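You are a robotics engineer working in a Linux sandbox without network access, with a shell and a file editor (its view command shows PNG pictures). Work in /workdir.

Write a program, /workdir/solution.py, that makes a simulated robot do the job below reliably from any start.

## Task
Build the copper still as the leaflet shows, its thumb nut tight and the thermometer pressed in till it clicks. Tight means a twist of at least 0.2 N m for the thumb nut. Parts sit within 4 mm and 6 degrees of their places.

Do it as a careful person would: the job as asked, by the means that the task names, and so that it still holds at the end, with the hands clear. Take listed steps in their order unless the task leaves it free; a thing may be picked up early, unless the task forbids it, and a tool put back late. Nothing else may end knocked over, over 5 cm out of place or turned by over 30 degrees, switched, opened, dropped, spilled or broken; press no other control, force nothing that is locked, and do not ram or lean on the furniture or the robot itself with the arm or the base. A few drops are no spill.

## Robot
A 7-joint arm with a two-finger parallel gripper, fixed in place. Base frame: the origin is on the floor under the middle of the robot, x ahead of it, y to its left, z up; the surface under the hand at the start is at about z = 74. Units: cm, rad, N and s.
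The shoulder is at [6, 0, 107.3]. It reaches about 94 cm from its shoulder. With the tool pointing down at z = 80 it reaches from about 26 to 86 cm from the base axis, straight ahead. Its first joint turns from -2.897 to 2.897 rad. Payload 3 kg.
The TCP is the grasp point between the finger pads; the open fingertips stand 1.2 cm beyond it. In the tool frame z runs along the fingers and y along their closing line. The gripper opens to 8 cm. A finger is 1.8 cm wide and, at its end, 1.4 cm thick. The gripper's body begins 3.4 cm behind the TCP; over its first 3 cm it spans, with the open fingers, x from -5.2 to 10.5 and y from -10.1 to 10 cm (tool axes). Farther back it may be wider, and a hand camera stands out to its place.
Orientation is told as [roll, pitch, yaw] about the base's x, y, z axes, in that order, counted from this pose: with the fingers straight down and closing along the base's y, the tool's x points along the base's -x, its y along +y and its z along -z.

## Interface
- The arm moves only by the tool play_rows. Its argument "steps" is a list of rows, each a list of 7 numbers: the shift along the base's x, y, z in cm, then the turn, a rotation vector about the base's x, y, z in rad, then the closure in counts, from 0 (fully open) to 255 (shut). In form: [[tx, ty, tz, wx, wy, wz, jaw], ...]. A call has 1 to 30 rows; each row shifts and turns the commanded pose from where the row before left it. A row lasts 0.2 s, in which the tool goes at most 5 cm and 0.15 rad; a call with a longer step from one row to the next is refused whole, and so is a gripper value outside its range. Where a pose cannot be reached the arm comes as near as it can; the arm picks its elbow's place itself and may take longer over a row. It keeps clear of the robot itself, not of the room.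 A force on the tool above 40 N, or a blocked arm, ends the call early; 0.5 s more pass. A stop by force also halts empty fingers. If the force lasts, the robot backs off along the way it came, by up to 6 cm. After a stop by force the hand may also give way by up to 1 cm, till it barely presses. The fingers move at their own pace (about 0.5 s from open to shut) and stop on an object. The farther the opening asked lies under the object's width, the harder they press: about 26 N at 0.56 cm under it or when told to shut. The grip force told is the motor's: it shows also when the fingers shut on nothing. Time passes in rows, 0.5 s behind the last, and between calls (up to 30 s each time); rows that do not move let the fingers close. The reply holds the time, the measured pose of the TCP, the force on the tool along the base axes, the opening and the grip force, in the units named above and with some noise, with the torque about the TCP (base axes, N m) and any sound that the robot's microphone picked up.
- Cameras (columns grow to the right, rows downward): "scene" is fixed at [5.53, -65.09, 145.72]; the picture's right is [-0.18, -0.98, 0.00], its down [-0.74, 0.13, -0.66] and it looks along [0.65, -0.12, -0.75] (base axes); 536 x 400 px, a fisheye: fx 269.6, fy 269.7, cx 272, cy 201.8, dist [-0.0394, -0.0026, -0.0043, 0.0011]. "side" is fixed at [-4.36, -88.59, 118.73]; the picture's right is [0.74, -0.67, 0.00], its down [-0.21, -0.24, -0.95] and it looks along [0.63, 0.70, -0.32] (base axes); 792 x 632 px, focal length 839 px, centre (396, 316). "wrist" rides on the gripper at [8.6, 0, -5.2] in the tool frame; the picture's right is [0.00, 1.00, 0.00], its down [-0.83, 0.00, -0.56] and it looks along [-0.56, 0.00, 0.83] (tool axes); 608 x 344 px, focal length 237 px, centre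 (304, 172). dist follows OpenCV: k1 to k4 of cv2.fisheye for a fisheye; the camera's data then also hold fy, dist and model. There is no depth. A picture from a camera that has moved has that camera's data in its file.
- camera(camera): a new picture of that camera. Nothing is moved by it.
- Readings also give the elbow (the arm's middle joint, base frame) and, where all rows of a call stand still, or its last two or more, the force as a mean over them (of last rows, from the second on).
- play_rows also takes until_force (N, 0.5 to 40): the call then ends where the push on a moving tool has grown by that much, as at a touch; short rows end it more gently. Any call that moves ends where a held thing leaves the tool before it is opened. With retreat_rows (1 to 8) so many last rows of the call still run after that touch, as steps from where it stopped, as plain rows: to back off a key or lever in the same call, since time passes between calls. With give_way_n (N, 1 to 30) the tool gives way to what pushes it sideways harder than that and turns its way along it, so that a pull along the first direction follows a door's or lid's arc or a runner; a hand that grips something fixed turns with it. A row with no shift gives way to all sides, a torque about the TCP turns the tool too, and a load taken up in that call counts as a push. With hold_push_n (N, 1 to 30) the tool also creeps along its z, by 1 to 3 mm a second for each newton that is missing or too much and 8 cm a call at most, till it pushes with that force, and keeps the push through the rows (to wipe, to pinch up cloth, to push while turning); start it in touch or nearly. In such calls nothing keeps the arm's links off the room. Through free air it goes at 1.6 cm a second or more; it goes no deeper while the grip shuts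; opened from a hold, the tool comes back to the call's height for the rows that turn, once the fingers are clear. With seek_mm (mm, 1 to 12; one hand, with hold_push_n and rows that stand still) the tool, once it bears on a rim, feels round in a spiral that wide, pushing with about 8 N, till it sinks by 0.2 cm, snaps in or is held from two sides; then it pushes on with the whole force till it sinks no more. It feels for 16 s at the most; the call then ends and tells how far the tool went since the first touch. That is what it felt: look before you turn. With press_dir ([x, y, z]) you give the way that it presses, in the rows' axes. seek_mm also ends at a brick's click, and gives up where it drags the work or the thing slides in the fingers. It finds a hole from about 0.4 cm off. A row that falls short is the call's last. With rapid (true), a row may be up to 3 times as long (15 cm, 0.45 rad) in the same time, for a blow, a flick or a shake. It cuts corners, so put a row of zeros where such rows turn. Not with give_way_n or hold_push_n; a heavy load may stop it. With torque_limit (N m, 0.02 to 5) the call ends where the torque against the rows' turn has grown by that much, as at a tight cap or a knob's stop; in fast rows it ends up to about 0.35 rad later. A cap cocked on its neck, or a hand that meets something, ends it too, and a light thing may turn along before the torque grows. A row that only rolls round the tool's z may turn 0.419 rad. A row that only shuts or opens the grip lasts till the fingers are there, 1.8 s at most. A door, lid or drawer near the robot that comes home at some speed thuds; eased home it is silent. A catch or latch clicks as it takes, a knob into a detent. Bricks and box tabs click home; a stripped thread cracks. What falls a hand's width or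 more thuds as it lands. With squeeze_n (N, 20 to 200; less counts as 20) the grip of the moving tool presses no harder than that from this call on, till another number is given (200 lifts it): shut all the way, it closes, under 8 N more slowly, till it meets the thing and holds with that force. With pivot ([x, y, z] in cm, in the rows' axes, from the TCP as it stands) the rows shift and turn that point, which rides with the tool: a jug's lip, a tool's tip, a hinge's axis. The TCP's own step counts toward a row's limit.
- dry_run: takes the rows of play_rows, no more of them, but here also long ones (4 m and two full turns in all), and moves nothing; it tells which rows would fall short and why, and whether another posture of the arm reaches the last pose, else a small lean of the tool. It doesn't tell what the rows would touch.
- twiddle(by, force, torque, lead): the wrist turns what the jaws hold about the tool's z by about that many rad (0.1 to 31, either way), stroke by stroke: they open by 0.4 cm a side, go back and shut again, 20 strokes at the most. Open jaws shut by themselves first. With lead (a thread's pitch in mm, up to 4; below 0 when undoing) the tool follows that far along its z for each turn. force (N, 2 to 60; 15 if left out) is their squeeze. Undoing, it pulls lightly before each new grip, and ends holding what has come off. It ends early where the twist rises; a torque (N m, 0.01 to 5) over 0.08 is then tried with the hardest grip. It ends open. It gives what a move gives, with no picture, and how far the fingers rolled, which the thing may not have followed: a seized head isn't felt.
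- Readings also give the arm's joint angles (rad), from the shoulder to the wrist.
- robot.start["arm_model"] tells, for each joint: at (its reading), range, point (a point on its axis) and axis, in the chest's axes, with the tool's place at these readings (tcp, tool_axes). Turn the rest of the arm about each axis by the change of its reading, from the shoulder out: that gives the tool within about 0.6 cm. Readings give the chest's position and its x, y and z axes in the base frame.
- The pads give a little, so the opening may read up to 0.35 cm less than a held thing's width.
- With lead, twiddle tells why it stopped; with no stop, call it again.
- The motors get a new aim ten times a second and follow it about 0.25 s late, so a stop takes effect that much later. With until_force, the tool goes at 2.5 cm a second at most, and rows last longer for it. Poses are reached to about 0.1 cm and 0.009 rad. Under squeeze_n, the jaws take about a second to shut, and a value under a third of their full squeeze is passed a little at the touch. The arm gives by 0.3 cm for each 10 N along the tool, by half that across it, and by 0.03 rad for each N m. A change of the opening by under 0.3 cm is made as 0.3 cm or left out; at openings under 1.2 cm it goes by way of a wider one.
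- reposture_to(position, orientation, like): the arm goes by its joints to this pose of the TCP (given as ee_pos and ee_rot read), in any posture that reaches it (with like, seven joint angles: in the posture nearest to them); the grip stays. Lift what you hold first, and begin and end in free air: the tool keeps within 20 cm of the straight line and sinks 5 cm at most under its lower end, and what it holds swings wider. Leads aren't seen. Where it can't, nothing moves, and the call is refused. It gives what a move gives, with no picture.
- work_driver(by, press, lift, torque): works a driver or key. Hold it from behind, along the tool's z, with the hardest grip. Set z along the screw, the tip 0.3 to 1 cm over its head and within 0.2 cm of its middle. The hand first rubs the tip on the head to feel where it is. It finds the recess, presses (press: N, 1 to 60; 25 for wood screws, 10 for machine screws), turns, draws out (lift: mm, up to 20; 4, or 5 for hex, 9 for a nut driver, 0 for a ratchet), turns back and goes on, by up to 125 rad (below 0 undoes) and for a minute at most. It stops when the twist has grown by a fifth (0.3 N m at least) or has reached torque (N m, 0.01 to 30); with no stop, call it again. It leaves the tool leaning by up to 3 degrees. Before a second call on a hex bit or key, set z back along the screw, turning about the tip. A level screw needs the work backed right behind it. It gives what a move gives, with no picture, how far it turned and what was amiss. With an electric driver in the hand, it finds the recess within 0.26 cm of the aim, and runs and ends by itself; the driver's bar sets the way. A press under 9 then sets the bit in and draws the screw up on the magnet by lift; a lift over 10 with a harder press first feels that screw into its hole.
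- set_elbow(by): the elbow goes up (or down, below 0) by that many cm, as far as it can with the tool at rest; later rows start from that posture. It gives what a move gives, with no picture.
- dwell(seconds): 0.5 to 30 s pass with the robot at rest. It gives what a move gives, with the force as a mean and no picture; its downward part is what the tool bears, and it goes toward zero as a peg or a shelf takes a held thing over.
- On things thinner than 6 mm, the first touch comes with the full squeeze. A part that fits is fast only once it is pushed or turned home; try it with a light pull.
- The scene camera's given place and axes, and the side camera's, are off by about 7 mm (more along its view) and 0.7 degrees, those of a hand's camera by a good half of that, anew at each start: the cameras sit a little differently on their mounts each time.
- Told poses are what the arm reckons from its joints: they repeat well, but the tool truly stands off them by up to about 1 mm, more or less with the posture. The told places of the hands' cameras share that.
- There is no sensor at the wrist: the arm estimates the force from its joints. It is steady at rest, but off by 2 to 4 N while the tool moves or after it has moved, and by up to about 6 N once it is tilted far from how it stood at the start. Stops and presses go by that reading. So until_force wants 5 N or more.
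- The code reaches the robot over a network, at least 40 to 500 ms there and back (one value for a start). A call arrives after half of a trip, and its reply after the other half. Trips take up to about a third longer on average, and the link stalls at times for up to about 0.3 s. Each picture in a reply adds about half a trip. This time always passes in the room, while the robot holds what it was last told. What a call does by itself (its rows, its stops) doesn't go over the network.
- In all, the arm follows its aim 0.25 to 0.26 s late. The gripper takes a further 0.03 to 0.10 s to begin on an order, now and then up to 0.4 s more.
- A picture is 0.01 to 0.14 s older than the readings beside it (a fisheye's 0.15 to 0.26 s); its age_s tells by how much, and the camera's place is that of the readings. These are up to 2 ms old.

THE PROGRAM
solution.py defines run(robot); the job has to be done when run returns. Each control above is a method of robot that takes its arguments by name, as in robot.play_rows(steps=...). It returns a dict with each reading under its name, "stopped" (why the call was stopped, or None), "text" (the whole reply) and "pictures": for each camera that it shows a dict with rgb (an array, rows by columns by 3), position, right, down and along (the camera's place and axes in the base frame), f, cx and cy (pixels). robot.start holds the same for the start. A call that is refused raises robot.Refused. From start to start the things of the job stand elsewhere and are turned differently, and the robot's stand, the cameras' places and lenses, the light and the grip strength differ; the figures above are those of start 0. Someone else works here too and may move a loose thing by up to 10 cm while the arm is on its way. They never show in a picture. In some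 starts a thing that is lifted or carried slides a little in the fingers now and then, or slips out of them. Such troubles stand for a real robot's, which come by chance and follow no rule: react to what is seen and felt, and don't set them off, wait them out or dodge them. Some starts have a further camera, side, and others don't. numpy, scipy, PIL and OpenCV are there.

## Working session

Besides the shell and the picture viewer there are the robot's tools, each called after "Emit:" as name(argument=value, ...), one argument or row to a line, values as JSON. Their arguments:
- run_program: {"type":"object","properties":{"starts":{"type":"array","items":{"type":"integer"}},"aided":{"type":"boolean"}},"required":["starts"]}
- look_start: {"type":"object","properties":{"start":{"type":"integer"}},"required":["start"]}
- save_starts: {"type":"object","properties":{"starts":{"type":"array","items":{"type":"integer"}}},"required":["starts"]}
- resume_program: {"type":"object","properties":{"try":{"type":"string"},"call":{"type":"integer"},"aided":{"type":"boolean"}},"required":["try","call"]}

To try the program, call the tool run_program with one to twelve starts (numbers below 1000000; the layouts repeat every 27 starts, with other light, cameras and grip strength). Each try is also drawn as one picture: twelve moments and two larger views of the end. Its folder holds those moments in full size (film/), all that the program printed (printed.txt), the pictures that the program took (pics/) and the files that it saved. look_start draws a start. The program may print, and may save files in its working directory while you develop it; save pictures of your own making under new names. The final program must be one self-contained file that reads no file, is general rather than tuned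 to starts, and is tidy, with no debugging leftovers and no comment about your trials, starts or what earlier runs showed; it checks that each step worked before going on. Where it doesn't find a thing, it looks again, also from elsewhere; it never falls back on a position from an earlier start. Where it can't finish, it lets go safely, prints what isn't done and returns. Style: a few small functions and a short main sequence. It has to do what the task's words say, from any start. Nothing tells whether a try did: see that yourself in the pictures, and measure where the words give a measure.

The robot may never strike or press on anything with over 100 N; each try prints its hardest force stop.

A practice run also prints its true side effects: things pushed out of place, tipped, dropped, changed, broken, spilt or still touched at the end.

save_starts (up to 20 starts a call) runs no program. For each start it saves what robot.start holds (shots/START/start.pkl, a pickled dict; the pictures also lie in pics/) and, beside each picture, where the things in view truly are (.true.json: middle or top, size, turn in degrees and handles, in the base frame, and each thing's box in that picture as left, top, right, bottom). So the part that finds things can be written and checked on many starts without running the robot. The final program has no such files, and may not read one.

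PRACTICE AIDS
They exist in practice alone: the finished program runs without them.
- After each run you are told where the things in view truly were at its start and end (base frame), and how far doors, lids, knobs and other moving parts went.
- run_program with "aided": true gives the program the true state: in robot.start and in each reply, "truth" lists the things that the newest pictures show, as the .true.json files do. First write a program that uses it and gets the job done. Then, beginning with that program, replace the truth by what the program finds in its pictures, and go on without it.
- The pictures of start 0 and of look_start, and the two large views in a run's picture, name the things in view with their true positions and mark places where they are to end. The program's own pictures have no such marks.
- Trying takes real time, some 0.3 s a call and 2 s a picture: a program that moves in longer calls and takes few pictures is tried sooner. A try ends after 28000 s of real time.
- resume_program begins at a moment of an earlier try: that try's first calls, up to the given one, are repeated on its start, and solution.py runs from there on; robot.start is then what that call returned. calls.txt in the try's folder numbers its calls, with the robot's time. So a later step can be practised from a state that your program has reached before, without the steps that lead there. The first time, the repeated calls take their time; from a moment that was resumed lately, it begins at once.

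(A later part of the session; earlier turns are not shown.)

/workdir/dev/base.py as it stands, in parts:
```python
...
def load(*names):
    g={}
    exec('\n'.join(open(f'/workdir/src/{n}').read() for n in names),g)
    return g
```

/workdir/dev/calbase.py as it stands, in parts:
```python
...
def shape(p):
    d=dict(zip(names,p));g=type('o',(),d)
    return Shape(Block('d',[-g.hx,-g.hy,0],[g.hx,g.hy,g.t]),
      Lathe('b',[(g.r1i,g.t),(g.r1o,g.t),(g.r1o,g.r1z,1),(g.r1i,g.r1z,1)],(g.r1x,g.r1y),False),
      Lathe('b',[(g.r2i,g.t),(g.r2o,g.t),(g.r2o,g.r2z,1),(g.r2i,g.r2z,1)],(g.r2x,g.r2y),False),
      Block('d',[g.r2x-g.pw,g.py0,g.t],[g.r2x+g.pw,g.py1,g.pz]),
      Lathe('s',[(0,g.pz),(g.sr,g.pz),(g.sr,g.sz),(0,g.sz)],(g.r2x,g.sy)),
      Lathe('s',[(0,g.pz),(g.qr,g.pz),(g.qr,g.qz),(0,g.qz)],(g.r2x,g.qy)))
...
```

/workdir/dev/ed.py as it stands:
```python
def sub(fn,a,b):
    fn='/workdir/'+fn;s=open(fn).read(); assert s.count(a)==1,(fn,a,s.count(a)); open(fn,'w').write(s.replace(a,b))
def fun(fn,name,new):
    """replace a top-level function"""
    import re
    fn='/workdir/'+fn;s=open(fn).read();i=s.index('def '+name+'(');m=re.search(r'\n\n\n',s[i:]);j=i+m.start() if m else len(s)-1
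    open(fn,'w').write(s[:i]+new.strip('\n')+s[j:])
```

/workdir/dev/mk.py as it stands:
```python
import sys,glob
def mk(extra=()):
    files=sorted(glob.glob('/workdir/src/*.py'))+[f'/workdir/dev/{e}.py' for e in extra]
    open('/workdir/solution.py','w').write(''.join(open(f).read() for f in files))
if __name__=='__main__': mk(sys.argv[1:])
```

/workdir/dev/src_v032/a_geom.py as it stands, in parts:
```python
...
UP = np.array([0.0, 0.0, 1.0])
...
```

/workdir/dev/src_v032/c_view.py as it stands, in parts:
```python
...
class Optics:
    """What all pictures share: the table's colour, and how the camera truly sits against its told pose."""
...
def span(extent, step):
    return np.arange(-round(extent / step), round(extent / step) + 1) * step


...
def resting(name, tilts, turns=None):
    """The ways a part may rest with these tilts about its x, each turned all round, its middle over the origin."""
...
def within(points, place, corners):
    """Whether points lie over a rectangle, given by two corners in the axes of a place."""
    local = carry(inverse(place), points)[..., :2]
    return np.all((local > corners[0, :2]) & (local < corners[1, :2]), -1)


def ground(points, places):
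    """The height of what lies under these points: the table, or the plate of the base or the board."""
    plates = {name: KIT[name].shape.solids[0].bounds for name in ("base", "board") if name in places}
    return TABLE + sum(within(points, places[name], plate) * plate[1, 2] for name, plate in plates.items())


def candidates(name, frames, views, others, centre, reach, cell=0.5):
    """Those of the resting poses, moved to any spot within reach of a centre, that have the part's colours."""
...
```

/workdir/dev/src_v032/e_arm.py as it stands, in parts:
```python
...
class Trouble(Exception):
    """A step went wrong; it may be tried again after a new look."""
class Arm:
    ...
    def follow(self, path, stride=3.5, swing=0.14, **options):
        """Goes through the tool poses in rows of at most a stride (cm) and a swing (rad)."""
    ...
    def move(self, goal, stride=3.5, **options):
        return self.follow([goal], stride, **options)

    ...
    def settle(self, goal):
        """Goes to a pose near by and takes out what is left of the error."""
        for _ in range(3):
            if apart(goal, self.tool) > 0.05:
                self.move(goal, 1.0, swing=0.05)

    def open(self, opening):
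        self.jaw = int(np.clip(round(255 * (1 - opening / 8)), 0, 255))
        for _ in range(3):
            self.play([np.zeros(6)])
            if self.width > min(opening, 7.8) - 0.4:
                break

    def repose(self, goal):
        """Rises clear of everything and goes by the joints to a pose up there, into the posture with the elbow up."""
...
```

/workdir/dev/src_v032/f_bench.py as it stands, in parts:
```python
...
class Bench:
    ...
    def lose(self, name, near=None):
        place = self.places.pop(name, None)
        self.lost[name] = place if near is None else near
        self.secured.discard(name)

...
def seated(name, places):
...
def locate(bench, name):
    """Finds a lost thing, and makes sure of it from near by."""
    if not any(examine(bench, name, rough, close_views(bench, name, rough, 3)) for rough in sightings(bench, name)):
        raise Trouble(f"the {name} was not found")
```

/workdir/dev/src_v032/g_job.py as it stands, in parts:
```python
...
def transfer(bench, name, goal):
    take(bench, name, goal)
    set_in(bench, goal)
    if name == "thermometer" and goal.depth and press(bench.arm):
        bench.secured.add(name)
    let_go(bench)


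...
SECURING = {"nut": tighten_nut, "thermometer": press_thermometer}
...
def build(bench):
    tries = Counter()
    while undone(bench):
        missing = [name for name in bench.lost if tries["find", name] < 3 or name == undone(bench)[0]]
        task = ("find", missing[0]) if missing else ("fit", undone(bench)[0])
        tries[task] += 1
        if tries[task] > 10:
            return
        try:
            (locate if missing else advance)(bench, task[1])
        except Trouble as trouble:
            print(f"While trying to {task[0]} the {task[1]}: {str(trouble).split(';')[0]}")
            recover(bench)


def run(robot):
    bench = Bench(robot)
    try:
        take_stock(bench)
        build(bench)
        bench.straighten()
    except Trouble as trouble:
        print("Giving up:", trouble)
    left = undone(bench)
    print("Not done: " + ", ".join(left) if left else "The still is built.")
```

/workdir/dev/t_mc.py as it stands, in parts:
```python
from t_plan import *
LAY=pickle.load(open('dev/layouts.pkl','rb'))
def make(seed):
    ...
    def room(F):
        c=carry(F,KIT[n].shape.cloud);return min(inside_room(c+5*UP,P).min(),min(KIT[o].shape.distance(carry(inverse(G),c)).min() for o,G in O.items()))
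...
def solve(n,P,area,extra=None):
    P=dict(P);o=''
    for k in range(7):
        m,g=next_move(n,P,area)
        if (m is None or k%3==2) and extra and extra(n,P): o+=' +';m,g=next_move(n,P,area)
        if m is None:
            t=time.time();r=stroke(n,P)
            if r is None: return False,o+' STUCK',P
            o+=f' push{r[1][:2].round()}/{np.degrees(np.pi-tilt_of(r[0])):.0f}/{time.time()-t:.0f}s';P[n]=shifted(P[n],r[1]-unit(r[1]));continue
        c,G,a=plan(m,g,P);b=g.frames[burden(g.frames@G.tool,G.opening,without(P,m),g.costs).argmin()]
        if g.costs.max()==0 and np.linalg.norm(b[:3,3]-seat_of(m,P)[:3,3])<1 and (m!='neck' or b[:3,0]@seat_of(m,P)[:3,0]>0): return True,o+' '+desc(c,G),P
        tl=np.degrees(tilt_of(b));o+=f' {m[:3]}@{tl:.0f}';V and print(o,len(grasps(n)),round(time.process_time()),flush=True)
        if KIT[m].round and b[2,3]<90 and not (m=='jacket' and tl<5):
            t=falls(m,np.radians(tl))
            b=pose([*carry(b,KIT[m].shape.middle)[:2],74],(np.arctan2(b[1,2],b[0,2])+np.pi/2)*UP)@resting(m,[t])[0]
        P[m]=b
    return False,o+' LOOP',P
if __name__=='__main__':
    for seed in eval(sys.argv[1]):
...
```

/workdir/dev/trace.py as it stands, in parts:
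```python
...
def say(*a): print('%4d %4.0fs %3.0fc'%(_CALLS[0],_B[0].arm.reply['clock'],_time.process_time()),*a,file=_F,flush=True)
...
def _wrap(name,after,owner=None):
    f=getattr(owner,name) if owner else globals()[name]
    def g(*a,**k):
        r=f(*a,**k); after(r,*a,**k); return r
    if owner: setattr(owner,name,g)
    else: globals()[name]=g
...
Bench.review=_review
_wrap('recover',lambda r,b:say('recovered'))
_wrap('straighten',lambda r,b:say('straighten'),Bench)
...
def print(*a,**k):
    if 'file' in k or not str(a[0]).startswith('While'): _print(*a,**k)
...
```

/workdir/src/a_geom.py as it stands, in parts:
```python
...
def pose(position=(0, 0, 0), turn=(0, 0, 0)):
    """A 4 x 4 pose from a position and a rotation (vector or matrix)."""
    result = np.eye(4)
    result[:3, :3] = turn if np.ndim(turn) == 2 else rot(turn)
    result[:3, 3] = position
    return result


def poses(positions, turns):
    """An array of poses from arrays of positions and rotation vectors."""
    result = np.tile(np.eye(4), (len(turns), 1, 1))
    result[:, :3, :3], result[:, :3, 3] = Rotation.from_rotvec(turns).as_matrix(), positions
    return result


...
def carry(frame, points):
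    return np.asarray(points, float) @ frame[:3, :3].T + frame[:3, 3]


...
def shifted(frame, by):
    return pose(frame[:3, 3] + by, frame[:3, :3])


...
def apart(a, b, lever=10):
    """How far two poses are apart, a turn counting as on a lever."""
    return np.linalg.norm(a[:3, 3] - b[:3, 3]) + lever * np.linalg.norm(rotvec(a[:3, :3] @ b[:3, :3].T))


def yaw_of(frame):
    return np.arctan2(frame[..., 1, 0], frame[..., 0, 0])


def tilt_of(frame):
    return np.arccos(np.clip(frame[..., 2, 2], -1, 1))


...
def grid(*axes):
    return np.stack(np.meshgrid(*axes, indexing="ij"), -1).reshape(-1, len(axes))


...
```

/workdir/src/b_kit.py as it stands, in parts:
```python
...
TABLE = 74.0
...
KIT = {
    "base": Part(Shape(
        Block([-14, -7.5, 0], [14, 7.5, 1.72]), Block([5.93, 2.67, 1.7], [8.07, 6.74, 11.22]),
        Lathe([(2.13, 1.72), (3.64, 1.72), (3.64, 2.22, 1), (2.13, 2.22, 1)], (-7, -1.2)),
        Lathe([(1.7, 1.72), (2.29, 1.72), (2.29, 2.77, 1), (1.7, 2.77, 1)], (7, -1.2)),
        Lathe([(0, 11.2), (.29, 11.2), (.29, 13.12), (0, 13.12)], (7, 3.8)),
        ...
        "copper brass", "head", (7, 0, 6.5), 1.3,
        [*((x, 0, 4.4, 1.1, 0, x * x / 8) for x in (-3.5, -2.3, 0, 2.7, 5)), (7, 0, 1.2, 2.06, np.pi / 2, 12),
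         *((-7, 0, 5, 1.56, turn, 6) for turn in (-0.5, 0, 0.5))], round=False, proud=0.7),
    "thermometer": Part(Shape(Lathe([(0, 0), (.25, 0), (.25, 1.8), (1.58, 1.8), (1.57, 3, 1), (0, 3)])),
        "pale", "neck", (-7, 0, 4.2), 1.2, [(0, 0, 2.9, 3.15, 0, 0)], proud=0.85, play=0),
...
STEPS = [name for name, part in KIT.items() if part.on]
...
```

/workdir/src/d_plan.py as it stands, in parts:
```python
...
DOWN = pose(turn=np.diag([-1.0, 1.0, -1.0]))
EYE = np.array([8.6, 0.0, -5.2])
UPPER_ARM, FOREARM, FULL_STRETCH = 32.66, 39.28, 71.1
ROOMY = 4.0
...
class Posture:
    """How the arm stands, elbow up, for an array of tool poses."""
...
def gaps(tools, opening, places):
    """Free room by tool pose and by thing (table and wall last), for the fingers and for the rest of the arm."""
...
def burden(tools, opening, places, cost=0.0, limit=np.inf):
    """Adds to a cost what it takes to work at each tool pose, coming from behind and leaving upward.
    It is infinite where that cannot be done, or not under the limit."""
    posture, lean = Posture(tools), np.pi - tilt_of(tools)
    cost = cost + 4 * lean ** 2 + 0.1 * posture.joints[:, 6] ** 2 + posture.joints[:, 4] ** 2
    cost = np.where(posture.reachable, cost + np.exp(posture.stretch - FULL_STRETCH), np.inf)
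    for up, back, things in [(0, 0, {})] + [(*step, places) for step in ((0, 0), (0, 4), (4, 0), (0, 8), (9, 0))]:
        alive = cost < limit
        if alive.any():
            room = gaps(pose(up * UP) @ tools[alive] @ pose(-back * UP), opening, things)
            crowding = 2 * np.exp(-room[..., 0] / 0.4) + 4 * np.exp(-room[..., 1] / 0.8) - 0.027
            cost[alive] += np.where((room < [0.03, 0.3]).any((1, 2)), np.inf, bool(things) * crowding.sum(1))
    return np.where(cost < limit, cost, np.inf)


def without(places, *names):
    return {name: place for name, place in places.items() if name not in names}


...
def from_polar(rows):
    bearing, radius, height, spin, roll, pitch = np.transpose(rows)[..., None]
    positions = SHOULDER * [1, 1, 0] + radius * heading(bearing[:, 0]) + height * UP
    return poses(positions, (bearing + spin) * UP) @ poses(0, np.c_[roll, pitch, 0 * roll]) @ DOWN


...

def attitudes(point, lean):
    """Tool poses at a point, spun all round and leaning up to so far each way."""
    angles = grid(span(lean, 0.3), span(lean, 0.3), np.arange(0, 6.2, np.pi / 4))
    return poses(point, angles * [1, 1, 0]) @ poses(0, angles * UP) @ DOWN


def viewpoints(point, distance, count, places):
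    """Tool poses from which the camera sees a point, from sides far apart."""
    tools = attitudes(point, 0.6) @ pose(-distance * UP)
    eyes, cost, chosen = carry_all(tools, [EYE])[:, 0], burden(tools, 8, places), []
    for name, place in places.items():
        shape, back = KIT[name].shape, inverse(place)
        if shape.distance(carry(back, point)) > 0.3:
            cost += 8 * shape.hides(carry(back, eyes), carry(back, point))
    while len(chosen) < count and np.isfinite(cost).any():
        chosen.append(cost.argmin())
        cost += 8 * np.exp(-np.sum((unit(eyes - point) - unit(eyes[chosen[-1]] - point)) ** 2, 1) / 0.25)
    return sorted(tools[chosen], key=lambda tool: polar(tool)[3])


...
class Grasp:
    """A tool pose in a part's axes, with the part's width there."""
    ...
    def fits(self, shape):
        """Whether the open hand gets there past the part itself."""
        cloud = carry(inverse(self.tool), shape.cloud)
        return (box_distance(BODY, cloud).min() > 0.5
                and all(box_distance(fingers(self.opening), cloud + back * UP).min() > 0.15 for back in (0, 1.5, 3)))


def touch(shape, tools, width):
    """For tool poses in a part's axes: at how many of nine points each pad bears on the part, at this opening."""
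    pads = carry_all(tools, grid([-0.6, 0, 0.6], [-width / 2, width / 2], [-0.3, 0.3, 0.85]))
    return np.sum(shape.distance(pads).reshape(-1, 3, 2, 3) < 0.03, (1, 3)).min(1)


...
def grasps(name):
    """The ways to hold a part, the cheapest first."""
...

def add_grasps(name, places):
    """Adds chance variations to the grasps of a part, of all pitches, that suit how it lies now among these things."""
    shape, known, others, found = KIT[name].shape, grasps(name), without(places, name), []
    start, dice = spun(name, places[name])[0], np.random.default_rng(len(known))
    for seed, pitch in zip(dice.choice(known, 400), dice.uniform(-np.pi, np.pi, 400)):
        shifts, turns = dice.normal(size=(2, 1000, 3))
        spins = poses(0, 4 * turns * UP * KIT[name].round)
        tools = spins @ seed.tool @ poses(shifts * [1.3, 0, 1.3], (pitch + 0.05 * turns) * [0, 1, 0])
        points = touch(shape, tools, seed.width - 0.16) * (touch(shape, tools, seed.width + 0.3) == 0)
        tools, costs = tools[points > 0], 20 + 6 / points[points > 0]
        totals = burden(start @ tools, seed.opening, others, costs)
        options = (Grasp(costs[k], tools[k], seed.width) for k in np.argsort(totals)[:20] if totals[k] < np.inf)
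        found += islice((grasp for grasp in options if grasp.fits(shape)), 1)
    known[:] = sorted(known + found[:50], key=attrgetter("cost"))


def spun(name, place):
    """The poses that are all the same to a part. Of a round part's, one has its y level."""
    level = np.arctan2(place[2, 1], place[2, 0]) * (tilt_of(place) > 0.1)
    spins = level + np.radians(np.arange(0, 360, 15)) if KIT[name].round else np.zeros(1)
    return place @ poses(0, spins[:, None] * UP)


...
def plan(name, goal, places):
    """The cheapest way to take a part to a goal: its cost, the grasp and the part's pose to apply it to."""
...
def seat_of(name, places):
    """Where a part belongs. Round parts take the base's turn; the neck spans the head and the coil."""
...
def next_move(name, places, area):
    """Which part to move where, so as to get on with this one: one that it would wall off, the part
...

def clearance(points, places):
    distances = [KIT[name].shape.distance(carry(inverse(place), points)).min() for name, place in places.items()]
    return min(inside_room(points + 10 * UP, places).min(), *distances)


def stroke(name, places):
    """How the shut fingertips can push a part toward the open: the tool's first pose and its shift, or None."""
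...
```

```bash
cd /workdir && export OMP_NUM_THREADS=1 OPENBLAS_NUM_THREADS=1 && cat > dev/t_dbg.py <<'E'
from t_mc import *
for seed in (139,41,13,222,362):
    s,n,P,area,r=make(seed);O=without(P,n)
    cloud=carry(P[n],KIT[n].shape.cloud);top=cloud[cloud[:,2].argmax()]
    H=attitudes(top+1.5*UP,0.9);c=burden(H,0,O);room=gaps(H,0,O);ok=Posture(H).reachable
    print(seed,n,top.round(),'base',P['base'][:2,3].round(),'touchable',np.isfinite(c).sum(),'reachable',ok.sum(),{m:int((room[ok,k].min(1)<.3).sum()) for k,m in enumerate([*O,'table']) if (room[ok,k].min(1)<.3).any()})
    H=attitudes(top+1.5*UP,0.9)
E
timeout 500 python dev/t_dbg.py
```

```text
139 thermometer [ 67. -22.  77.] base [56.  0.] touchable 65 reachable 210 {'base': 33, 'board': 44, 'pot': 7, 'jacket': 71, 'stove': 7, 'column': 7, 'coil': 78, 'head': 7, 'bracket': 30, 'neck': 73, 'bottle': 6, 'basket': 7, 'seal': 7, 'nut': 20, 'table': 60}
41 thermometer [ 66. -25.  77.] base [ 57. -10.] touchable 10 reachable 216 {'base': 90, 'board': 25, 'pot': 7, 'jacket': 93, 'column': 27, 'coil': 110, 'head': 45, 'bracket': 22, 'neck': 137, 'basket': 27, 'seal': 20, 'table': 68}
13 thermometer [76. -4. 77.] base [66.  5.] touchable 0 reachable 175 {'base': 140, 'board': 5, 'pot': 28, 'jacket': 95, 'stove': 7, 'column': 59, 'coil': 114, 'head': 59, 'bracket': 15, 'neck': 127, 'basket': 53, 'seal': 34, 'burner': 7, 'table': 46}
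222 neck [ 62. -27.  76.] base [ 56. -10.] touchable 6 reachable 220 {'base': 71, 'jacket': 121, 'column': 21, 'coil': 126, 'head': 33, 'bracket': 22, 'basket': 14, 'seal': 7, 'nut': 7, 'board': 48, 'table': 103}
362 neck [75. -4. 76.] base [62.  5.] touchable 3 reachable 166 {'base': 77, 'board': 6, 'pot': 27, 'jacket': 86, 'stove': 7, 'column': 46, 'coil': 113, 'head': 52, 'bracket': 25, 'bottle': 14, 'basket': 46, 'seal': 27, 'burner': 7, 'nut': 8, 'table': 65}
```

```bash
cd /workdir && export OMP_NUM_THREADS=1 OPENBLAS_NUM_THREADS=1 && cat > dev/t_neck.py <<'E'
from t_mc import *
import t_mc
t_mc.stroke=lambda *a:None
def case(s,side,n='neck'):
    rs=np.random.RandomState(s*2+side);P=dict(LAY[s]);area=Delaunay([p[:2,3] for p in P.values()])
    for m in STEPS[:STEPS.index(n)]:
        for k in range(3):
            mv,g=next_move(m,P,area)
            if mv==m or mv is None: break
            c,G,a=plan(mv,g,P);P[mv]=g.frames[burden(g.frames@G.tool,G.opening,without(P,mv),g.costs).argmin()]
        P[m]=seat_of(m,P)
    return P,area
if __name__=='__main__':
  out={}
  for s in eval(sys.argv[1]):
    out[s]=case(s,0);print(s,out[s][0]['neck'][:3,3].round(),round(np.degrees(tilt_of(out[s][0]['neck']))),flush=True)
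  pickle.dump(out,open(sys.argv[2],'wb'))
E
(timeout 560 python dev/t_neck.py "range(0,27,2)" dev/n0.pkl > /tmp/mc0.txt 2>&1 &  timeout 560 python dev/t_neck.py "range(1,27,2)" dev/n1.pkl > /tmp/mc1.txt 2>&1; wait); sort -n /tmp/mc0.txt /tmp/mc1.txt | tr '\n' ';'; ls dev/n?.pkl
```

```text
0 [ 81. -28.  74.] 0;1 [ 86. -26.  74.] 0;2 [76. -7. 74.] 0;3 [ 82. -15.  74.] 0;4 [77. -5. 74.] 0;5 [71. 15. 74.] 0;6 [ 74. -35.  74.] 0;7 [ 58. -37.  74.] 0;8 [ 46. -35.  74.] 0;9 [ 44. -26.  74.] 0;10 [ 69. -46.  74.] 0;11 [-22. -75.  74.] 0;12 [ 86. -35.  74.] 0;13 [ 80. -10.  74.] 3;14 [74. -3. 74.] 0;15 [ 46. -24.  74.] 0;16 [ 54. -45.  74.] 0;17 [ 88. -34.  74.] 0;18 [ 71. -20.  74.] 0;19 [ 46. -49.  74.] 0;20 [ 34. -26.  74.] 0;21 [ 12. -52.  74.] 0;22 [72. -2. 74.] 0;23 [ 75. -22.  75.] 94;24 [ 55. -35.  74.] 0;25 [78. -8. 74.] 0;26 [ 76. -25.  74.] 0;dev/n0.pkl
dev/n1.pkl
```

```bash
cd /workdir && export OMP_NUM_THREADS=1 OPENBLAS_NUM_THREADS=1 && cat > dev/t_neck2.py <<'E'
from t_mc import *
import t_mc
t_mc.stroke=lambda *a:None
C={**pickle.load(open('dev/n0.pkl','rb')),**pickle.load(open('dev/n1.pkl','rb'))}
def fallen(s,side):
    P,area=C[s];P=dict(P);F=P['neck'];O=without(P,'neck')
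    G=pose([*F[:2,3],74],yaw_of(F)*UP)@pose([0,-side*2.7,0])@resting('neck',[np.radians(94*side)],1)[0]
    for k in sorted(np.arange(-6,6,.3),key=abs):
        H=shifted(G,k*F[:3,1])
        if clearance(carry(H,KIT['neck'].shape.cloud),O)>0.05: P['neck']=H;return P,area
if __name__=='__main__':
  for s in eval(sys.argv[1]):
    for side in (1,-1):
        r=fallen(s,side)
        if not r: continue
        P,area=r;grasps.cache_clear();t=time.time();ok,o,_=solve('neck',P,area,extra)
        print(s,side,'OK' if ok else 'FAIL',P['neck'][:2,3].round(),o,round(time.time()-t),flush=True)
E
(timeout 570 python dev/t_neck2.py "0,2,4,6,10,12,14,18,22,26,8,16" > /tmp/mc0.txt 2>&1 &  timeout 570 python dev/t_neck2.py "1,3,5,11,13,17,25,7,19,21,9,15" > /tmp/mc1.txt 2>&1; wait); sort -n /tmp/mc0.txt /tmp/mc1.txt | cut -c1-100
```

```text
0 -1 OK [ 81. -27.]  + nec@0 0.5 18
0 1 FAIL [ 81. -28.]  + STUCK 20
1 -1 FAIL [ 86. -26.]  + STUCK 18
1 1 OK [ 87. -25.]  + nec@94 nec@0 + 0.5 74
2 -1 FAIL [76. -7.]  + STUCK 23
2 1 OK [76. -7.]  29.0/94 3
3 -1 FAIL [ 82. -15.]  + STUCK 21
3 1 FAIL [ 82. -15.]  + STUCK 20
4 -1 OK [77. -5.]  + nec@0 0.5 18
4 1 OK [77. -5.]  27.1/94 3
5 -1 OK [71. 15.]  nec@0 0.5 6
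5 1 OK [71. 15.]  30.2/93 4
7 -1 OK [ 57. -37.]  + nec@94 25.3/48 26
7 1 OK [ 58. -37.]  28.1/56 5
8 -1 OK [ 46. -35.]  nec@0 0.5 7
8 1 OK [ 46. -35.]  26.5/94 4
9 -1 OK [ 44. -26.]  nec@0 0.5 7
9 1 OK [ 44. -26.]  23.8/94 5
10 -1 OK [ 69. -46.]  nec@94 25.0/48 8
10 1 OK [ 71. -49.]  27.6/56 3
11 -1 OK [-22. -77.]  nec@0 0.5 4
11 1 FAIL [-22. -75.]  + STUCK 19
12 -1 FAIL [ 86. -35.]  + STUCK 17
12 1 OK [ 88. -35.]  + nec@94 26.5/56 21
13 -1 OK [ 80. -10.]  nec@0 0.5 5
13 1 OK [ 80. -10.]  26.2/94 3
14 -1 OK [74. -3.]  nec@94 24.9/48 9
14 1 OK [74. -3.]  nec@94 25.7/94 8
15 -1 OK [ 46. -24.]  nec@0 0.5 7
15 1 OK [ 46. -24.]  28.3/94 5
16 -1 OK [ 54. -45.]  nec@0 0.5 5
16 1 OK [ 54. -45.]  25.3/94 4
17 -1 FAIL [ 88. -34.]  + STUCK 18
17 1 FAIL [ 88. -29.]  + STUCK 17
18 -1 OK [ 71. -20.]  nec@94 24.9/48 12
18 1 OK [ 70. -20.]  nec@94 27.0/48 9
19 -1 OK [ 46. -49.]  nec@0 0.5 7
19 1 OK [ 46. -49.]  23.8/94 4
21 -1 OK [ 12. -52.]  nec@0 0.5 8
21 1 OK [ 12. -52.]  27.7/56 6
22 -1 FAIL [75. -2.]  + STUCK 22
22 1 OK [72. -2.]  nec@94 27.3/56 8
25 -1 FAIL [78. -8.]  + STUCK 24
25 1 OK [78. -8.]  28.4/94 3
26 -1 OK [ 76. -25.]  nec@0 0.5 4
26 1 FAIL [ 76. -25.]  + STUCK 21
```

```bash
cd /workdir && export OMP_NUM_THREADS=1 OPENBLAS_NUM_THREADS=1 && python - <<'E'
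import sys; sys.path.insert(0,'dev')
from ed import sub,fun
fun('src/d_plan.py','add_grasps','''
def add_grasps(name, places):
    """Adds chance variations to the grasps of a part, of all pitches, that suit how it lies now among these things."""
    part, known, others, found = KIT[name], grasps(name), without(places, name), []
    start, dice, spread = spun(name, places[name])[0], np.random.default_rng(len(known)), 0.3 * part.shape.radius
    seeds = {(grasp.width, *np.abs(grasp.tool[:3, 1]).round(), grasp.tool[0, 3] > 0): grasp for grasp in known[::-1]}
    seeds = [grasp for grasp in seeds.values() if part.round or abs((start @ grasp.tool)[2, 1]) < 0.5]
    for seed, pitch in product(seeds, dice.uniform(-np.pi, np.pi, 400 // max(len(seeds), 1))):
        shifts, turns = dice.normal(size=(2, 2000, 3))
        spins = poses(0, 4 * turns * UP * part.round)
        tools = spins @ seed.tool @ poses(shifts * [spread, 0, 1], (pitch + 0.05 * turns) * [0, 1, 0])
        points = touch(part.shape, tools, seed.width - 0.16) * (touch(part.shape, tools, seed.width + 0.3) == 0)
        tools, costs = tools[points > 0], 20 + 6 / points[points > 0]
        totals = burden(start @ tools, seed.opening, others, costs)
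        options = (Grasp(costs[k], tools[k], seed.width) for k in np.argsort(totals)[:20] if totals[k] < np.inf)
        found += islice((grasp for grasp in options if grasp.fits(part.shape)), 1)
    known[:] = sorted([*known, *dice.permutation(found)[:50]], key=attrgetter("cost"))
''')
sub('src/b_kit.py','''for x in (-3.5, -2.3, 0, 2.7, 5)), (7, 0, 1.2, 2.06, np.pi / 2, 12),
''','''for x in (-3.5, -2.3, 0, 2.7, 5)),
         *((x, 0, 1.2, 2.06, np.pi / 2, 12) for x in (-7, 7)),
''')
E
cat > dev/t_dbg.py <<'E'
from t_neck2 import *
print(Counter((g.width,*np.abs(g.tool[:3,1]).round(),g.tool[0,3]>0) for g in grasps('neck')).values(), {(g.width,round(g.tool[0,3])) for g in grasps('neck')})
for s,side in eval(sys.argv[1]):
    P,area=fallen(s,side);grasps.cache_clear();t=time.time();ok,o,_=solve('neck',P,area,extra)
    print(s,side,'OK' if ok else 'FAIL',P['neck'][:2,3].round(),o,len(grasps('neck')),round(time.time()-t),flush=True)
E
(timeout 570 python dev/t_dbg.py "(0,1),(1,-1),(2,-1),(3,-1),(3,1),(11,1)" > /tmp/mc0.txt 2>&1 &  timeout 570 python dev/t_dbg.py "(12,-1),(17,-1),(17,1),(22,-1),(25,-1),(26,1)" > /tmp/mc1.txt 2>&1; wait); cat /tmp/mc0.txt /tmp/mc1.txt | cut -c1-300
```

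```text
dict_values([264, 230, 119, 96, 233, 61, 57, 36, 20]) {(2.06, 7), (1.1, -2), (1.1, 4), (1.56, -8), (2.06, -7), (1.1, -3), (1.1, 3), (1.1, 0), (1.1, 6), (1.56, -6), (1.1, -4), (1.1, 2), (1.56, -7), (1.1, 5)}
0 1 OK [ 81. -28.]  + nec@94 26.0/48 1129 38
1 -1 OK [ 86. -26.]  + nec@94 24.9/48 1119 33
2 -1 OK [76. -7.]  + nec@94 25.1/48 1130 48
3 -1 OK [ 82. -15.]  + nec@0 0.5 1146 38
3 1 OK [ 82. -15.]  + nec@94 26.1/94 1127 37
11 1 OK [-22. -75.]  + nec@94 25.9/48 1119 32
dict_values([264, 230, 119, 96, 233, 61, 57, 36, 20]) {(2.06, 7), (1.1, -2), (1.1, 4), (1.56, -8), (2.06, -7), (1.1, -3), (1.1, 3), (1.1, 0), (1.1, 6), (1.56, -6), (1.1, -4), (1.1, 2), (1.56, -7), (1.1, 5)}
12 -1 OK [ 86. -35.]  + nec@94 nec@0 + 0.5 1222 120
17 -1 FAIL [ 88. -34.]  + STUCK 1116 29
17 1 FAIL [ 88. -29.]  + STUCK 1116 27
22 -1 FAIL [75. -2.]  + STUCK 1116 43
25 -1 FAIL [78. -8.]  + STUCK 1116 38
26 1 OK [ 76. -25.]  + nec@94 23.9/94 1134 43
```

```bash
cd /workdir && export OMP_NUM_THREADS=1 OPENBLAS_NUM_THREADS=1 && python - <<'E'
import sys; sys.path.insert(0,'dev')
from ed import sub,fun
s=open('src/d_plan.py').read()
i=s.index('\n\ndef clearance(');open('dev/stroke.py','w').write(s[i:]);s=s[:i]
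open('src/d_plan.py','w').write(s)
sub('src/d_plan.py','''def attitudes(point, lean):
    """Tool poses at a point, spun all round and leaning up to so far each way."""
    angles = grid(span(lean, 0.3), span(lean, 0.3), np.arange(0, 6.2, np.pi / 4))
    return poses(point, angles * [1, 1, 0]) @ poses(0, angles * UP) @ DOWN


def viewpoints(point, distance, count, places):
    """Tool poses from which the camera sees a point, from sides far apart."""
    tools = attitudes(point, 0.6) @ pose(-distance * UP)
''','''def viewpoints(point, distance, count, places):
    """Tool poses from which the camera sees a point, from sides far apart."""
    angles = grid(span(0.6, 0.3), span(0.6, 0.3), np.arange(0, 6.2, np.pi / 4))
    tools = poses(point, angles * [1, 1, 0]) @ poses(0, angles * UP) @ DOWN @ pose(-distance * UP)
''')
fun('src/c_view.py','ground','''
def ground(points, places):
    """The height of what lies under these points: the table, or a block of the base or the board."""
    heights = [within(points, places[name], solid.bounds) * solid.bounds[1, 2] for name in ("base", "board")
               if name in places for solid in KIT[name].shape.solids if isinstance(solid, Block)]
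    return TABLE + np.max(heights or [0], 0)
''')
fun('src/g_job.py','advance','''
def advance(bench, name, tries):
    """Does the next thing that is needed for a step of the leaflet."""
    if seated(name, bench.places):
        return SECURING[name](bench)
    mover, goal = next_move(name, bench.places, bench.area)
    if mover is None or tries % 4 == 0:
        add_grasps(name, bench.places)
        add_grasps(name, without(bench.places, *STEPS[STEPS.index(name) + 1:]))
        mover, goal = next_move(name, bench.places, bench.area)
    if mover is None:
        bench.lose(name)
        raise Trouble(f"the {name} cannot be reached")
    transfer(bench, mover, goal)
''')
sub('src/g_job.py','''            (locate if missing else advance)(bench, task[1])
''','''            if missing:
                locate(bench, task[1])
            else:
                advance(bench, task[1], tries[task])
''')
s=open('dev/t_mc.py').read()
s=s.replace("t=time.time();r=stroke(n,P)","r=None").replace("k%3==2","k%4==3")
s=s.replace("LAY=pickle","exec(open('dev/stroke.py').read())\nLAY=pickle")
open('dev/t_mc.py','w').write(s)
open('dev/exp.py','w').write('''

def run(robot):
    np.set_printoptions(precision=2,suppress=True,linewidth=200)
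    arm=Arm(robot)
    for bearing,lean in ((0.42,0.82),(-0.2,0.6),(-0.2,0.2)):
        row=np.array([bearing,60,108,0,0,-lean])
        arm.repose(from_polar([[bearing,60,112,0,0,0]])[0]);arm.follow(list(from_polar([row])))
        row[2]=92
        for want in (70,71.1,71.4,71.6,71.75,71.9,70):
            R=np.arange(60,100,.02);T=from_polar(np.c_[0*R+row[0],R,np.tile(row[2:],(len(R),1))]);g=T[np.abs(Posture(T).stretch-want).argmin()]
            arm.move(g,1.5);e1=apart(g,arm.tool);arm.settle(g)
            print(want,g[:3,3],'err %.2f %.2f'%(e1,apart(g,arm.tool)),arm.tool[:3,3]-g[:3,3],np.array(arm.reply['joint angles']),arm.reply['contact_force'],str(arm.reply['stopped'])[:50])
''')
E
python dev/mk.py exp
```

```text
(no output)
```

Emit:
resume_program(
  try="032_start207",
  call=205,
)

```text
start 207: the program ran to its end; ended at 517 s after 91 calls; force stops 0; side effects: none; picture: runs/033_start207/film.png
truly, at the start (base frame, cm): spirit burner middle [86.2, 31.4, 75.7], turned -41.0 degrees; stove ring middle [71.4, 33.9, 76.5], turned 16.0 degrees; boiler pot middle [83.8, 4.1, 77.7], turned 110.0 degrees; seal ring middle [52.0, 33.7, 74.7], turned -120.0 degrees; herb column middle [75.6, 49.4, 77.0], turned -163.0 degrees; lavender basket middle [55.0, 44.2, 77.1], turned -111.0 degrees; onion head middle [83.5, 18.4, 77.9], turned 173.0 degrees; receiver bottle middle [68.8, -34.2, 77.9], turned -49.0 degrees; cooler bracket middle [82.2, -21.7, 76.4], turned -97.0 degrees; cooler jacket middle [52.7, -9.9, 79.9], turned -143.0 degrees; cooling coil middle [49.5, -20.6, 80.6], turned -68.0 degrees; swan neck middle [70.8, -19.6, 76.7], turned 101.0 degrees; thumb nut middle [67.4, -21.9, 74.8], turned 144.0 degrees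; thermometer middle [80.9, -13.4, 77.7], turned -97.0 degrees; still base middle [66.5, 5.0, 80.6], turned -90.0 degrees
truly, at the end (base frame, cm): spirit burner middle [86.2, 38.7, 75.7], turned -40.0 degrees; stove ring middle [71.4, 33.9, 76.5], turned 16.0 degrees; boiler pot middle [83.8, 4.1, 77.7], turned 110.0 degrees; seal ring middle [52.0, 33.7, 74.7], turned -120.0 degrees; herb column middle [75.6, 49.4, 77.0], turned -163.0 degrees; lavender basket middle [55.0, 44.2, 77.1], turned -111.0 degrees; onion head middle [83.5, 18.4, 77.9], turned 173.0 degrees; receiver bottle middle [68.8, -34.2, 77.9], turned -49.0 degrees; cooler bracket middle [82.2, -21.7, 76.4], turned -97.0 degrees; cooler jacket middle [52.7, -9.9, 79.9], turned -143.0 degrees; cooling coil middle [49.5, -20.6, 80.6], turned -68.0 degrees; swan neck middle [70.8, -19.6, 76.7], turned 101.0 degrees; thumb nut middle [67.4, -21.9, 74.8], turned 144.0 degrees; thermometer middle [80.9, -13.4, 77.7], turned -97.0 degrees; parts board middle [85.4, -15.6, 75.7], turned -97.0 degrees; still base middle [66.5, 5.0, 80.6], turned -90.0 degrees
truly, parts that move: dial turns from 0 (shut) to 355 (open) degrees: 0 at the start, 0 to 0 on the way, 0 at the end
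[0.01 0.03 0.06] [ 0.43  1.25 -0.01  0.78  0.01  0.28 -0.  ] [-2.1, 0.3, 0.1] None
71.4 [90.13 37.57 92.  ] err 0.16 0.15 [-0.    0.01  0.08] [ 0.42  1.29 -0.01  0.71  0.02  0.33 -0.01] [-3.6, -0.4, 0.0] None
71.6 [90.31 37.65 92.  ] err 0.13 0.06 [0.01 0.02 0.01] [ 0.43  1.32 -0.01  0.66  0.01  0.35  0.  ] [-2.2, -1.2, -0.8] None
71.75 [90.44 37.71 92.  ] err 0.17 0.11 [-0.04  0.03 -0.03] [ 0.43  1.34 -0.01  0.61  0.01  0.37  0.  ] [-2.6, -1.6, -0.2] None
71.9 [90.59 37.77 92.  ] err 0.21 0.09 [-0.01 -0.03 -0.01] [ 0.42  1.38 -0.01  0.54  0.01  0.4   0.  ] [-3.1, -1.4, -0.4] None
70 [88.84 36.99 92.  ] err 0.12 0.06 [0.01 0.02 0.  ] [ 0.43  1.17 -0.01  0.93  0.01  0.22  0.  ] [-3.2, -0.9, -0.1] None
70 [ 93.11 -17.66  92.  ] err 0.20 0.05 [-0.01 -0.02  0.02] [-0.2   1.11 -0.01  0.93  0.01  0.51 -0.  ] [-3.7, 0.4, 0.0] None
71.1 [ 94.19 -17.88  92.  ] err 0.09 0.06 [0.03 0.01 0.03] [-0.2   1.2  -0.01  0.76  0.01  0.58 -0.  ] [-1.1, -2.0, 0.2] None
71.4 [ 94.48 -17.94  92.  ] err 0.20 0.15 [ 0.02 -0.03  0.03] [-0.2   1.22 -0.    0.73  0.01  0.58 -0.01] [-2.6, -0.2, -0.6] None
71.6 [ 94.68 -17.98  92.  ] err 0.12 0.11 [-0.01 -0.    0.  ] [-0.19  1.25 -0.01  0.67  0.01  0.62  0.01] [-1.2, -1.2, -0.9] None
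71.75 [ 94.83 -18.01  92.  ] err 0.10 0.14 [-0.03  0.02 -0.06] [-0.2   1.28 -0.01  0.61  0.01  0.65  0.01] [-1.4, -3.3, 0.9] None
71.9 [ 94.97 -18.04  92.  ] err 0.16 0.13 [-0.02 -0.04 -0.07] [-0.2   1.34 -0.    0.51  0.01  0.7  -0.01] [-2.3, 0.8, 0.3] None
70 [ 93.11 -17.66  92.  ] err 0.12 0.17 [-0.03 -0.08 -0.04] [-0.2   1.11 -0.01  0.93  0.01  0.51  0.  ] [-2.2, -1.3, -1.0] None
70 [ 87.01 -16.42  92.  ] err 0.15 0.19 [0.01 0.   0.09] [-0.19  1.02 -0.02  0.93  0.02  1.   -0.01] [-0.8, -0.8, 0.5] None
71.1 [ 88.09 -16.64  92.  ] err 0.11 0.16 [-0.03  0.   -0.03] [-0.19  1.11 -0.02  0.77  0.02  1.07 -0.01] [-1.8, -0.5, -0.9] None
71.4 [ 88.38 -16.7   92.  ] err 0.12 0.09 [0.05 0.04 0.01] [-0.19  1.14 -0.02  0.7   0.02  1.1  -0.  ] [-1.6, -0.1, 0.6] None
71.6 [ 88.58 -16.74  92.  ] err 0.14 0.09 [ 0.03 -0.04 -0.04] [-0.19  1.17 -0.02  0.66  0.02  1.12 -0.01] [0.1, 0.2, -0.2] None
71.75 [ 88.74 -16.77  92.  ] err 0.22 0.13 [ 0.01 -0.06 -0.08] [-0.19  1.2  -0.02  0.61  0.02  1.14 -0.01] [-1.6, 0.0, 1.9] None
71.9 [ 88.87 -16.8   92.  ] err 0.23 0.13 [-0.06  0.01 -0.09] [-0.2   1.22 -0.01  0.56  0.01  1.16 -0.  ] [-0.8, -0.6, 0.2] None
70 [ 87.01 -16.42  92.  ] err 0.06 0.11 [-0.   -0.01  0.09] [-0.2   1.01 -0.01  0.94  0.01  0.99 -0.  ] [0.5, 0.4, -0.4] None
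```

```bash
cd /workdir && export OMP_NUM_THREADS=1 OPENBLAS_NUM_THREADS=1 && python - <<'E'
import sys; sys.path.insert(0,'dev')
from ed import sub,fun
sub('src/d_plan.py','32.66, 39.28, 71.1','32.66, 39.28, 71.8')
sub('src/d_plan.py','cost + np.exp(posture.stretch - FULL_STRETCH)','cost + 2 * np.exp(posture.stretch - FULL_STRETCH)')
sub('dev/trace.py',"_wrap('recover',","_wrap('add_grasps',lambda r,n,p:say('ADD',n,len(grasps(n))))\n_wrap('recover',")
E
grep -n "FULL_STRETCH" src/*.py | cut -c1-150; python dev/mk.py truth trace; tail -2 runs/031_start166/calls.txt runs/031_start169/calls.txt runs/031_start177/calls.txt
```

```text
src/d_plan.py:8:UPPER_ARM, FOREARM, FULL_STRETCH = 32.66, 39.28, 71.8
src/d_plan.py:65:        self.reachable = ((length < FULL_STRETCH) & (length > 24) & (self.joints[:, 5] > -0.45)
src/d_plan.py:106:    cost = np.where(posture.reachable, cost + 2 * np.exp(posture.stretch - FULL_STRETCH), np.inf)tail: option used in invalid context -- 2
```

Emit:
resume_program(
  try="032_start207",
  call=205,
  aided=true,
)

```text
start 207: the program ran to its end; ended at 1656 s after 744 calls; force stops 0; side effects: none; picture: runs/034_start207/film.png
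truly, at the start (base frame, cm): spirit burner middle [86.2, 31.4, 75.7], turned -41.0 degrees; stove ring middle [71.4, 33.9, 76.5], turned 16.0 degrees; boiler pot middle [83.8, 4.1, 77.7], turned 110.0 degrees; seal ring middle [52.0, 33.7, 74.7], turned -120.0 degrees; herb column middle [75.6, 49.4, 77.0], turned -163.0 degrees; lavender basket middle [55.0, 44.2, 77.1], turned -111.0 degrees; onion head middle [83.5, 18.4, 77.9], turned 173.0 degrees; receiver bottle middle [68.8, -34.2, 77.9], turned -49.0 degrees; cooler bracket middle [82.2, -21.7, 76.4], turned -97.0 degrees; cooler jacket middle [52.7, -9.9, 79.9], turned -143.0 degrees; cooling coil middle [49.5, -20.6, 80.6], turned -68.0 degrees; swan neck middle [70.8, -19.6, 76.7], turned 101.0 degrees; thumb nut middle [67.4, -21.9, 74.8], turned 144.0 degrees; thermometer middle [80.9, -13.4, 77.7], turned -97.0 degrees; still base middle [66.5, 5.0, 80.6], turned -90.0 degrees
truly, at the end (base frame, cm): spirit burner middle [65.4, 12.0, 77.4], turned 138.0 degrees; stove ring middle [65.3, 12.0, 78.3], turned 16.0 degrees; boiler pot middle [65.2, 11.9, 83.9], turned 141.0 degrees; seal ring middle [65.2, 11.9, 87.6], turned -150.0 degrees; herb column middle [65.2, 11.9, 90.1], turned -179.0 degrees; lavender basket middle [65.3, 11.9, 91.8], turned -141.0 degrees; onion head middle [65.2, 12.0, 95.8], turned -157.0 degrees; receiver bottle middle [65.3, -2.0, 79.7], turned -64.0 degrees; cooler bracket middle [68.2, -2.1, 85.7], turned -89.0 degrees; cooler jacket middle [65.4, -2.1, 89.8], turned -143.0 degrees; cooling coil middle [65.4, -2.0, 93.2], turned -39.0 degrees; swan neck middle [65.3, 5.0, 101.1], turned -89.0 degrees; thumb nut middle [70.3, -2.0, 86.9], turned 104.0 degrees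; thermometer middle [65.3, 12.0, 104.1], turned 15.0 degrees; still base middle [66.5, 5.0, 80.6], turned -90.0 degrees
truly, parts that move: dial turns from 0 (shut) to 355 (open) degrees: 0 at the start, 0 to 0 on the way, 0 at the end
The still is built.
```

```bash
cd /workdir && grep -n "burner\|ADD\|TROUBLE" runs/034_start207/trace.txt | cut -c1-170 | head -14; for s in 166 169 177; do grep -m1 "cannot be reached" runs/031_start$s/trace.txt | cut -c1-80; tail -n1 runs/031_start$s/calls.txt; done; cat > dev/res.py <<'E'


# ---------------- development only: take the known places from a log
def take_stock(bench):
    import glob
    here=np.array(bench.arm.reply['clock']);best=None
    src=open('/workdir/dev/res.txt').read().split()
    L=_pickle.load(open(f'/workdir/runs/{src[0]}/log.pkl','rb'));l=[l for l in L if l['call']<=int(src[1])][-1]
    bench.places=dict(l['places']);bench.optics=Optics(l['white'],l['mount'])
    bench.area=Delaunay([p[:2,3] for p in [l for l in L if l['call']>50][0]['places'].values()])
    if seated('nut',bench.places): bench.secured.add('nut')
    for n in STEPS:
        if n not in bench.places: bench.lost[n]=[q['places'][n] for q in L if n in q['places'] and q['call']<=int(src[1])][-1]
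E
python dev/mk.py truth trace res; echo "031_start169 9999" > dev/res.txt
```

```text
26:  42  481s  28c search burner 0.68 [86.29 38.75 74.  ] 0 False
30:  42  481s  32c MOVE burner -> burner seat
31:  50  525s  32c refine burner 0.77 [ 0.   -0.02  0.  ] err [0.1  0.03 0.16] tilt 0/0
32:  54  529s  32c grasp burner [0.64 0.   3.11] lean 40 [ 0.45 88.51 77.11  3.22 -0.    0.7 ] dq [-0.37  0.1   0.46 -0.09 -1.16  0.13  0.75]
33:  61  537s  32c held burner corr [-0.04 -0.02 -0.  ] err [0.07 0.07 0.16] tilt 0/0 w 3.76
34:  69  551s  33c hand burner 0.84 [-0. -0. -0.] 0.0 err [-0.06 -0.06  0.25] tilt 0/0 w 3.76
37:  85  574s  34c about burner 0.76 3 [65.46 12.09 76.07] err [ 0.01 -0.02  0.32] tilt 6/6 seat [0.12 0.07 0.27]
38:  85  574s  34c search burner 0.75 [65.47 12.08 76.1 ] 6 err [ 0.01 -0.02  0.35] tilt 6/6
39:  85  574s  35c MOVE burner -> burner seat
40:  92  586s  36c refine burner 0.89 [-0.02 -0.05  0.  ] err [-0.01 -0.07  0.35] tilt 6/6
41:  96  590s  36c grasp burner [0.   0.   2.16] lean 8 [ 0.2  60.45 78.25  0.63 -0.03  0.04] dq [-0.06  0.    0.06 -0.   -0.06  0.    0.04]
42: 103  598s  36c held burner corr [ 0.03  0.01 -0.03] err [-0.02 -0.06  0.35] tilt 6/6 w 3.83
43: 110  603s  37c hand burner 0.79 [ 0. -0. -0.] 0.0 err [ 0.03 -0.04  0.37] tilt 0/1 w 3.83
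46: 126  625s  37c about burner 0.86 3 [65.4  12.03 75.89] err [0.   0.03 0.25] tilt 0/0 seat [0.06 0.02 0.09]
 383  653s  66c TROUBLE the bottle cannot be reached
505 1033.2 s reposture_to
 667 1152s  84c TROUBLE the jacket cannot be reached
782 1388.7 s reposture_to
 813 1422s  83c TROUBLE the thermometer cannot be reached
943 1640.8 s reposture_to
```

Emit:
resume_program(
  try="031_start169",
  call=782,
  aided=true,
)

```text
start 169: the program ran to its end; ended at 1751 s after 221 calls; force stops 0; side effects: none; picture: runs/035_start169/film.png
truly, at the start (base frame, cm): spirit burner middle [83.1, 7.7, 75.7], turned -3.0 degrees; stove ring middle [78.6, -9.2, 76.5], turned -5.0 degrees; boiler pot middle [76.0, 22.9, 77.7], turned -114.0 degrees; seal ring middle [48.9, 27.0, 74.7], turned -46.0 degrees; herb column middle [39.6, 0.5, 77.0], turned -10.0 degrees; lavender basket middle [80.4, 40.5, 77.1], turned -115.0 degrees; onion head middle [71.3, 40.3, 77.9], turned -6.0 degrees; receiver bottle middle [46.9, -28.2, 77.9], turned -137.0 degrees; cooler bracket middle [67.3, -43.9, 76.4], turned -92.0 degrees; cooler jacket middle [84.7, -38.6, 79.9], turned -69.0 degrees; cooling coil middle [78.6, -20.7, 80.6], turned 53.0 degrees; swan neck middle [57.6, -37.2, 76.7], turned -85.0 degrees; thumb nut middle [42.8, -20.7, 74.8], turned 154.0 degrees; thermometer middle [65.2, -35.7, 77.7], turned -92.0 degrees; still base middle [61.5, -5.0, 80.6], turned -90.0 degrees
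truly, at the end (base frame, cm): spirit burner middle [60.3, 2.0, 77.5], turned -3.0 degrees; stove ring middle [60.4, 2.1, 78.3], turned 10.0 degrees; boiler pot middle [60.3, 2.0, 83.9], turned -129.0 degrees; seal ring middle [60.3, 1.9, 87.6], turned -60.0 degrees; herb column middle [60.3, 1.9, 90.1], turned -11.0 degrees; lavender basket middle [60.3, 2.0, 91.8], turned -146.0 degrees; onion head middle [60.3, 2.0, 95.8], turned -36.0 degrees; receiver bottle middle [60.4, -12.1, 79.7], turned 118.0 degrees; cooler bracket middle [63.1, -12.0, 85.7], turned -90.0 degrees; cooler jacket middle [60.3, -12.0, 89.8], turned 172.0 degrees; cooling coil middle [60.3, -12.0, 93.2], turned 55.0 degrees; swan neck middle [60.4, -5.0, 101.1], turned -90.0 degrees; thumb nut middle [65.3, -12.0, 86.9], turned 146.0 degrees; thermometer middle [60.4, 2.0, 104.1], turned -15.0 degrees; still base middle [61.5, -5.0, 80.6], turned -90.0 degrees
The still is built.
```

```bash
cd /workdir && grep -n "MOVE\|grasp\|held\|ADD\|TROUBLE\|down" runs/035_start169/trace.txt | cut -c1-150 | head -12; echo "031_start177 9999" > dev/res.txt; grep -c "" solution.py; tail -n 12 solution.py | head -3
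```

```text
1:   0 1389s   8c MOVE jacket -> None None
2:   0 1389s  19c ADD jacket 108
3:   0 1389s  30c ADD jacket 134
4:   0 1389s  32c MOVE jacket -> jacket seat
7:  18 1443s  41c grasp jacket [ 1.33 -0.29  5.33] lean 95 [-0.43 60.52 78.23  1.06 -0.22 -0.11] dq [-0.09  0.    0.07 -0.   -0.14  0.01  0.1 ]
8:  25 1451s  41c held jacket corr [-0.02  0.01  0.03] err [ 0.03 -0.09  0.11] tilt 89/89 w 5.4
11:  36 1469s  41c   down True [ 0.01  0.04 -0.04] [-0.4, -1.0, 2.8]
14:  50 1491s  43c MOVE coil -> coil seat
16:  62 1508s  43c grasp coil [ 0.    0.   12.72] lean 0 [-0.28 75.48 86.72  0.02  0.    0.  ] dq [ 0.12  0.01 -0.18 -0.    0.15  0.01 -0.07]
17:  69 1516s  43c held coil corr [-0.01  0.02  0.03] err [ 0.05  0.02 -0.05] tilt 0/0 w 2.16
20:  82 1543s  43c   down True [-0.   -0.01  0.02] [-1.8, -0.5, 1.1]
22:  93 1555s  45c MOVE neck -> neck seat
1764

# ---------------- development only: take the known places from a log
def take_stock(bench):
```

Emit:
resume_program(
  try="031_start177",
  call=943,
  aided=true,
)

```text
start 177: the program ran to its end; ended at 1933 s after 160 calls; force stops 0; side effects: none; picture: runs/036_start177/film.png
truly, at the start (base frame, cm): spirit burner middle [77.3, 13.9, 75.7], turned 22.0 degrees; stove ring middle [59.9, 19.9, 76.5], turned 180.0 degrees; boiler pot middle [66.6, 31.3, 77.7], turned -86.0 degrees; seal ring middle [37.8, 38.8, 74.7], turned -151.0 degrees; herb column middle [48.4, 23.8, 77.0], turned -6.0 degrees; lavender basket middle [39.5, 23.1, 77.1], turned -137.0 degrees; onion head middle [56.8, 49.4, 77.9], turned -167.0 degrees; receiver bottle middle [31.6, -3.7, 77.9], turned 113.0 degrees; cooler bracket middle [59.6, -37.0, 76.4], turned -90.0 degrees; cooler jacket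 middle [74.4, -35.7, 79.9], turned 107.0 degrees; cooling coil middle [71.5, -11.9, 80.6], turned -39.0 degrees; swan neck middle [46.2, -24.2, 76.7], turned 96.0 degrees; thumb nut middle [41.5, -28.3, 74.8], turned -169.0 degrees; thermometer middle [57.2, -28.9, 77.7], turned -90.0 degrees
truly, at the end (base frame, cm): spirit burner middle [50.3, 7.1, 77.5], turned -7.0 degrees; stove ring middle [50.5, 7.1, 78.3], turned -151.0 degrees; boiler pot middle [50.4, 7.1, 83.9], turned -101.0 degrees; seal ring middle [50.3, 7.1, 87.6], turned 180.0 degrees; herb column middle [50.3, 7.1, 90.1], turned -51.0 degrees; lavender basket middle [50.4, 7.2, 91.8], turned -151.0 degrees; onion head middle [50.3, 7.2, 95.8], turned 131.0 degrees; receiver bottle middle [50.3, -6.9, 79.7], turned -7.0 degrees; cooler bracket middle [53.2, -6.9, 85.7], turned -90.0 degrees; cooler jacket middle [50.3, -7.0, 89.8], turned 91.0 degrees; cooling coil middle [50.3, -6.9, 93.2], turned -38.0 degrees; swan neck middle [50.3, 0.2, 101.1], turned -90.0 degrees; thumb nut middle [55.4, -7.0, 86.9], turned 153.0 degrees; thermometer middle [50.4, 7.2, 104.1], turned -169.0 degrees; still base middle [51.6, 0.0, 80.6], turned -90.0 degrees
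truly, parts that move: dial turns from 0 (shut) to 355 (open) degrees: 0 at the start, 0 to 0 on the way, 0 at the end
The still is built.
```

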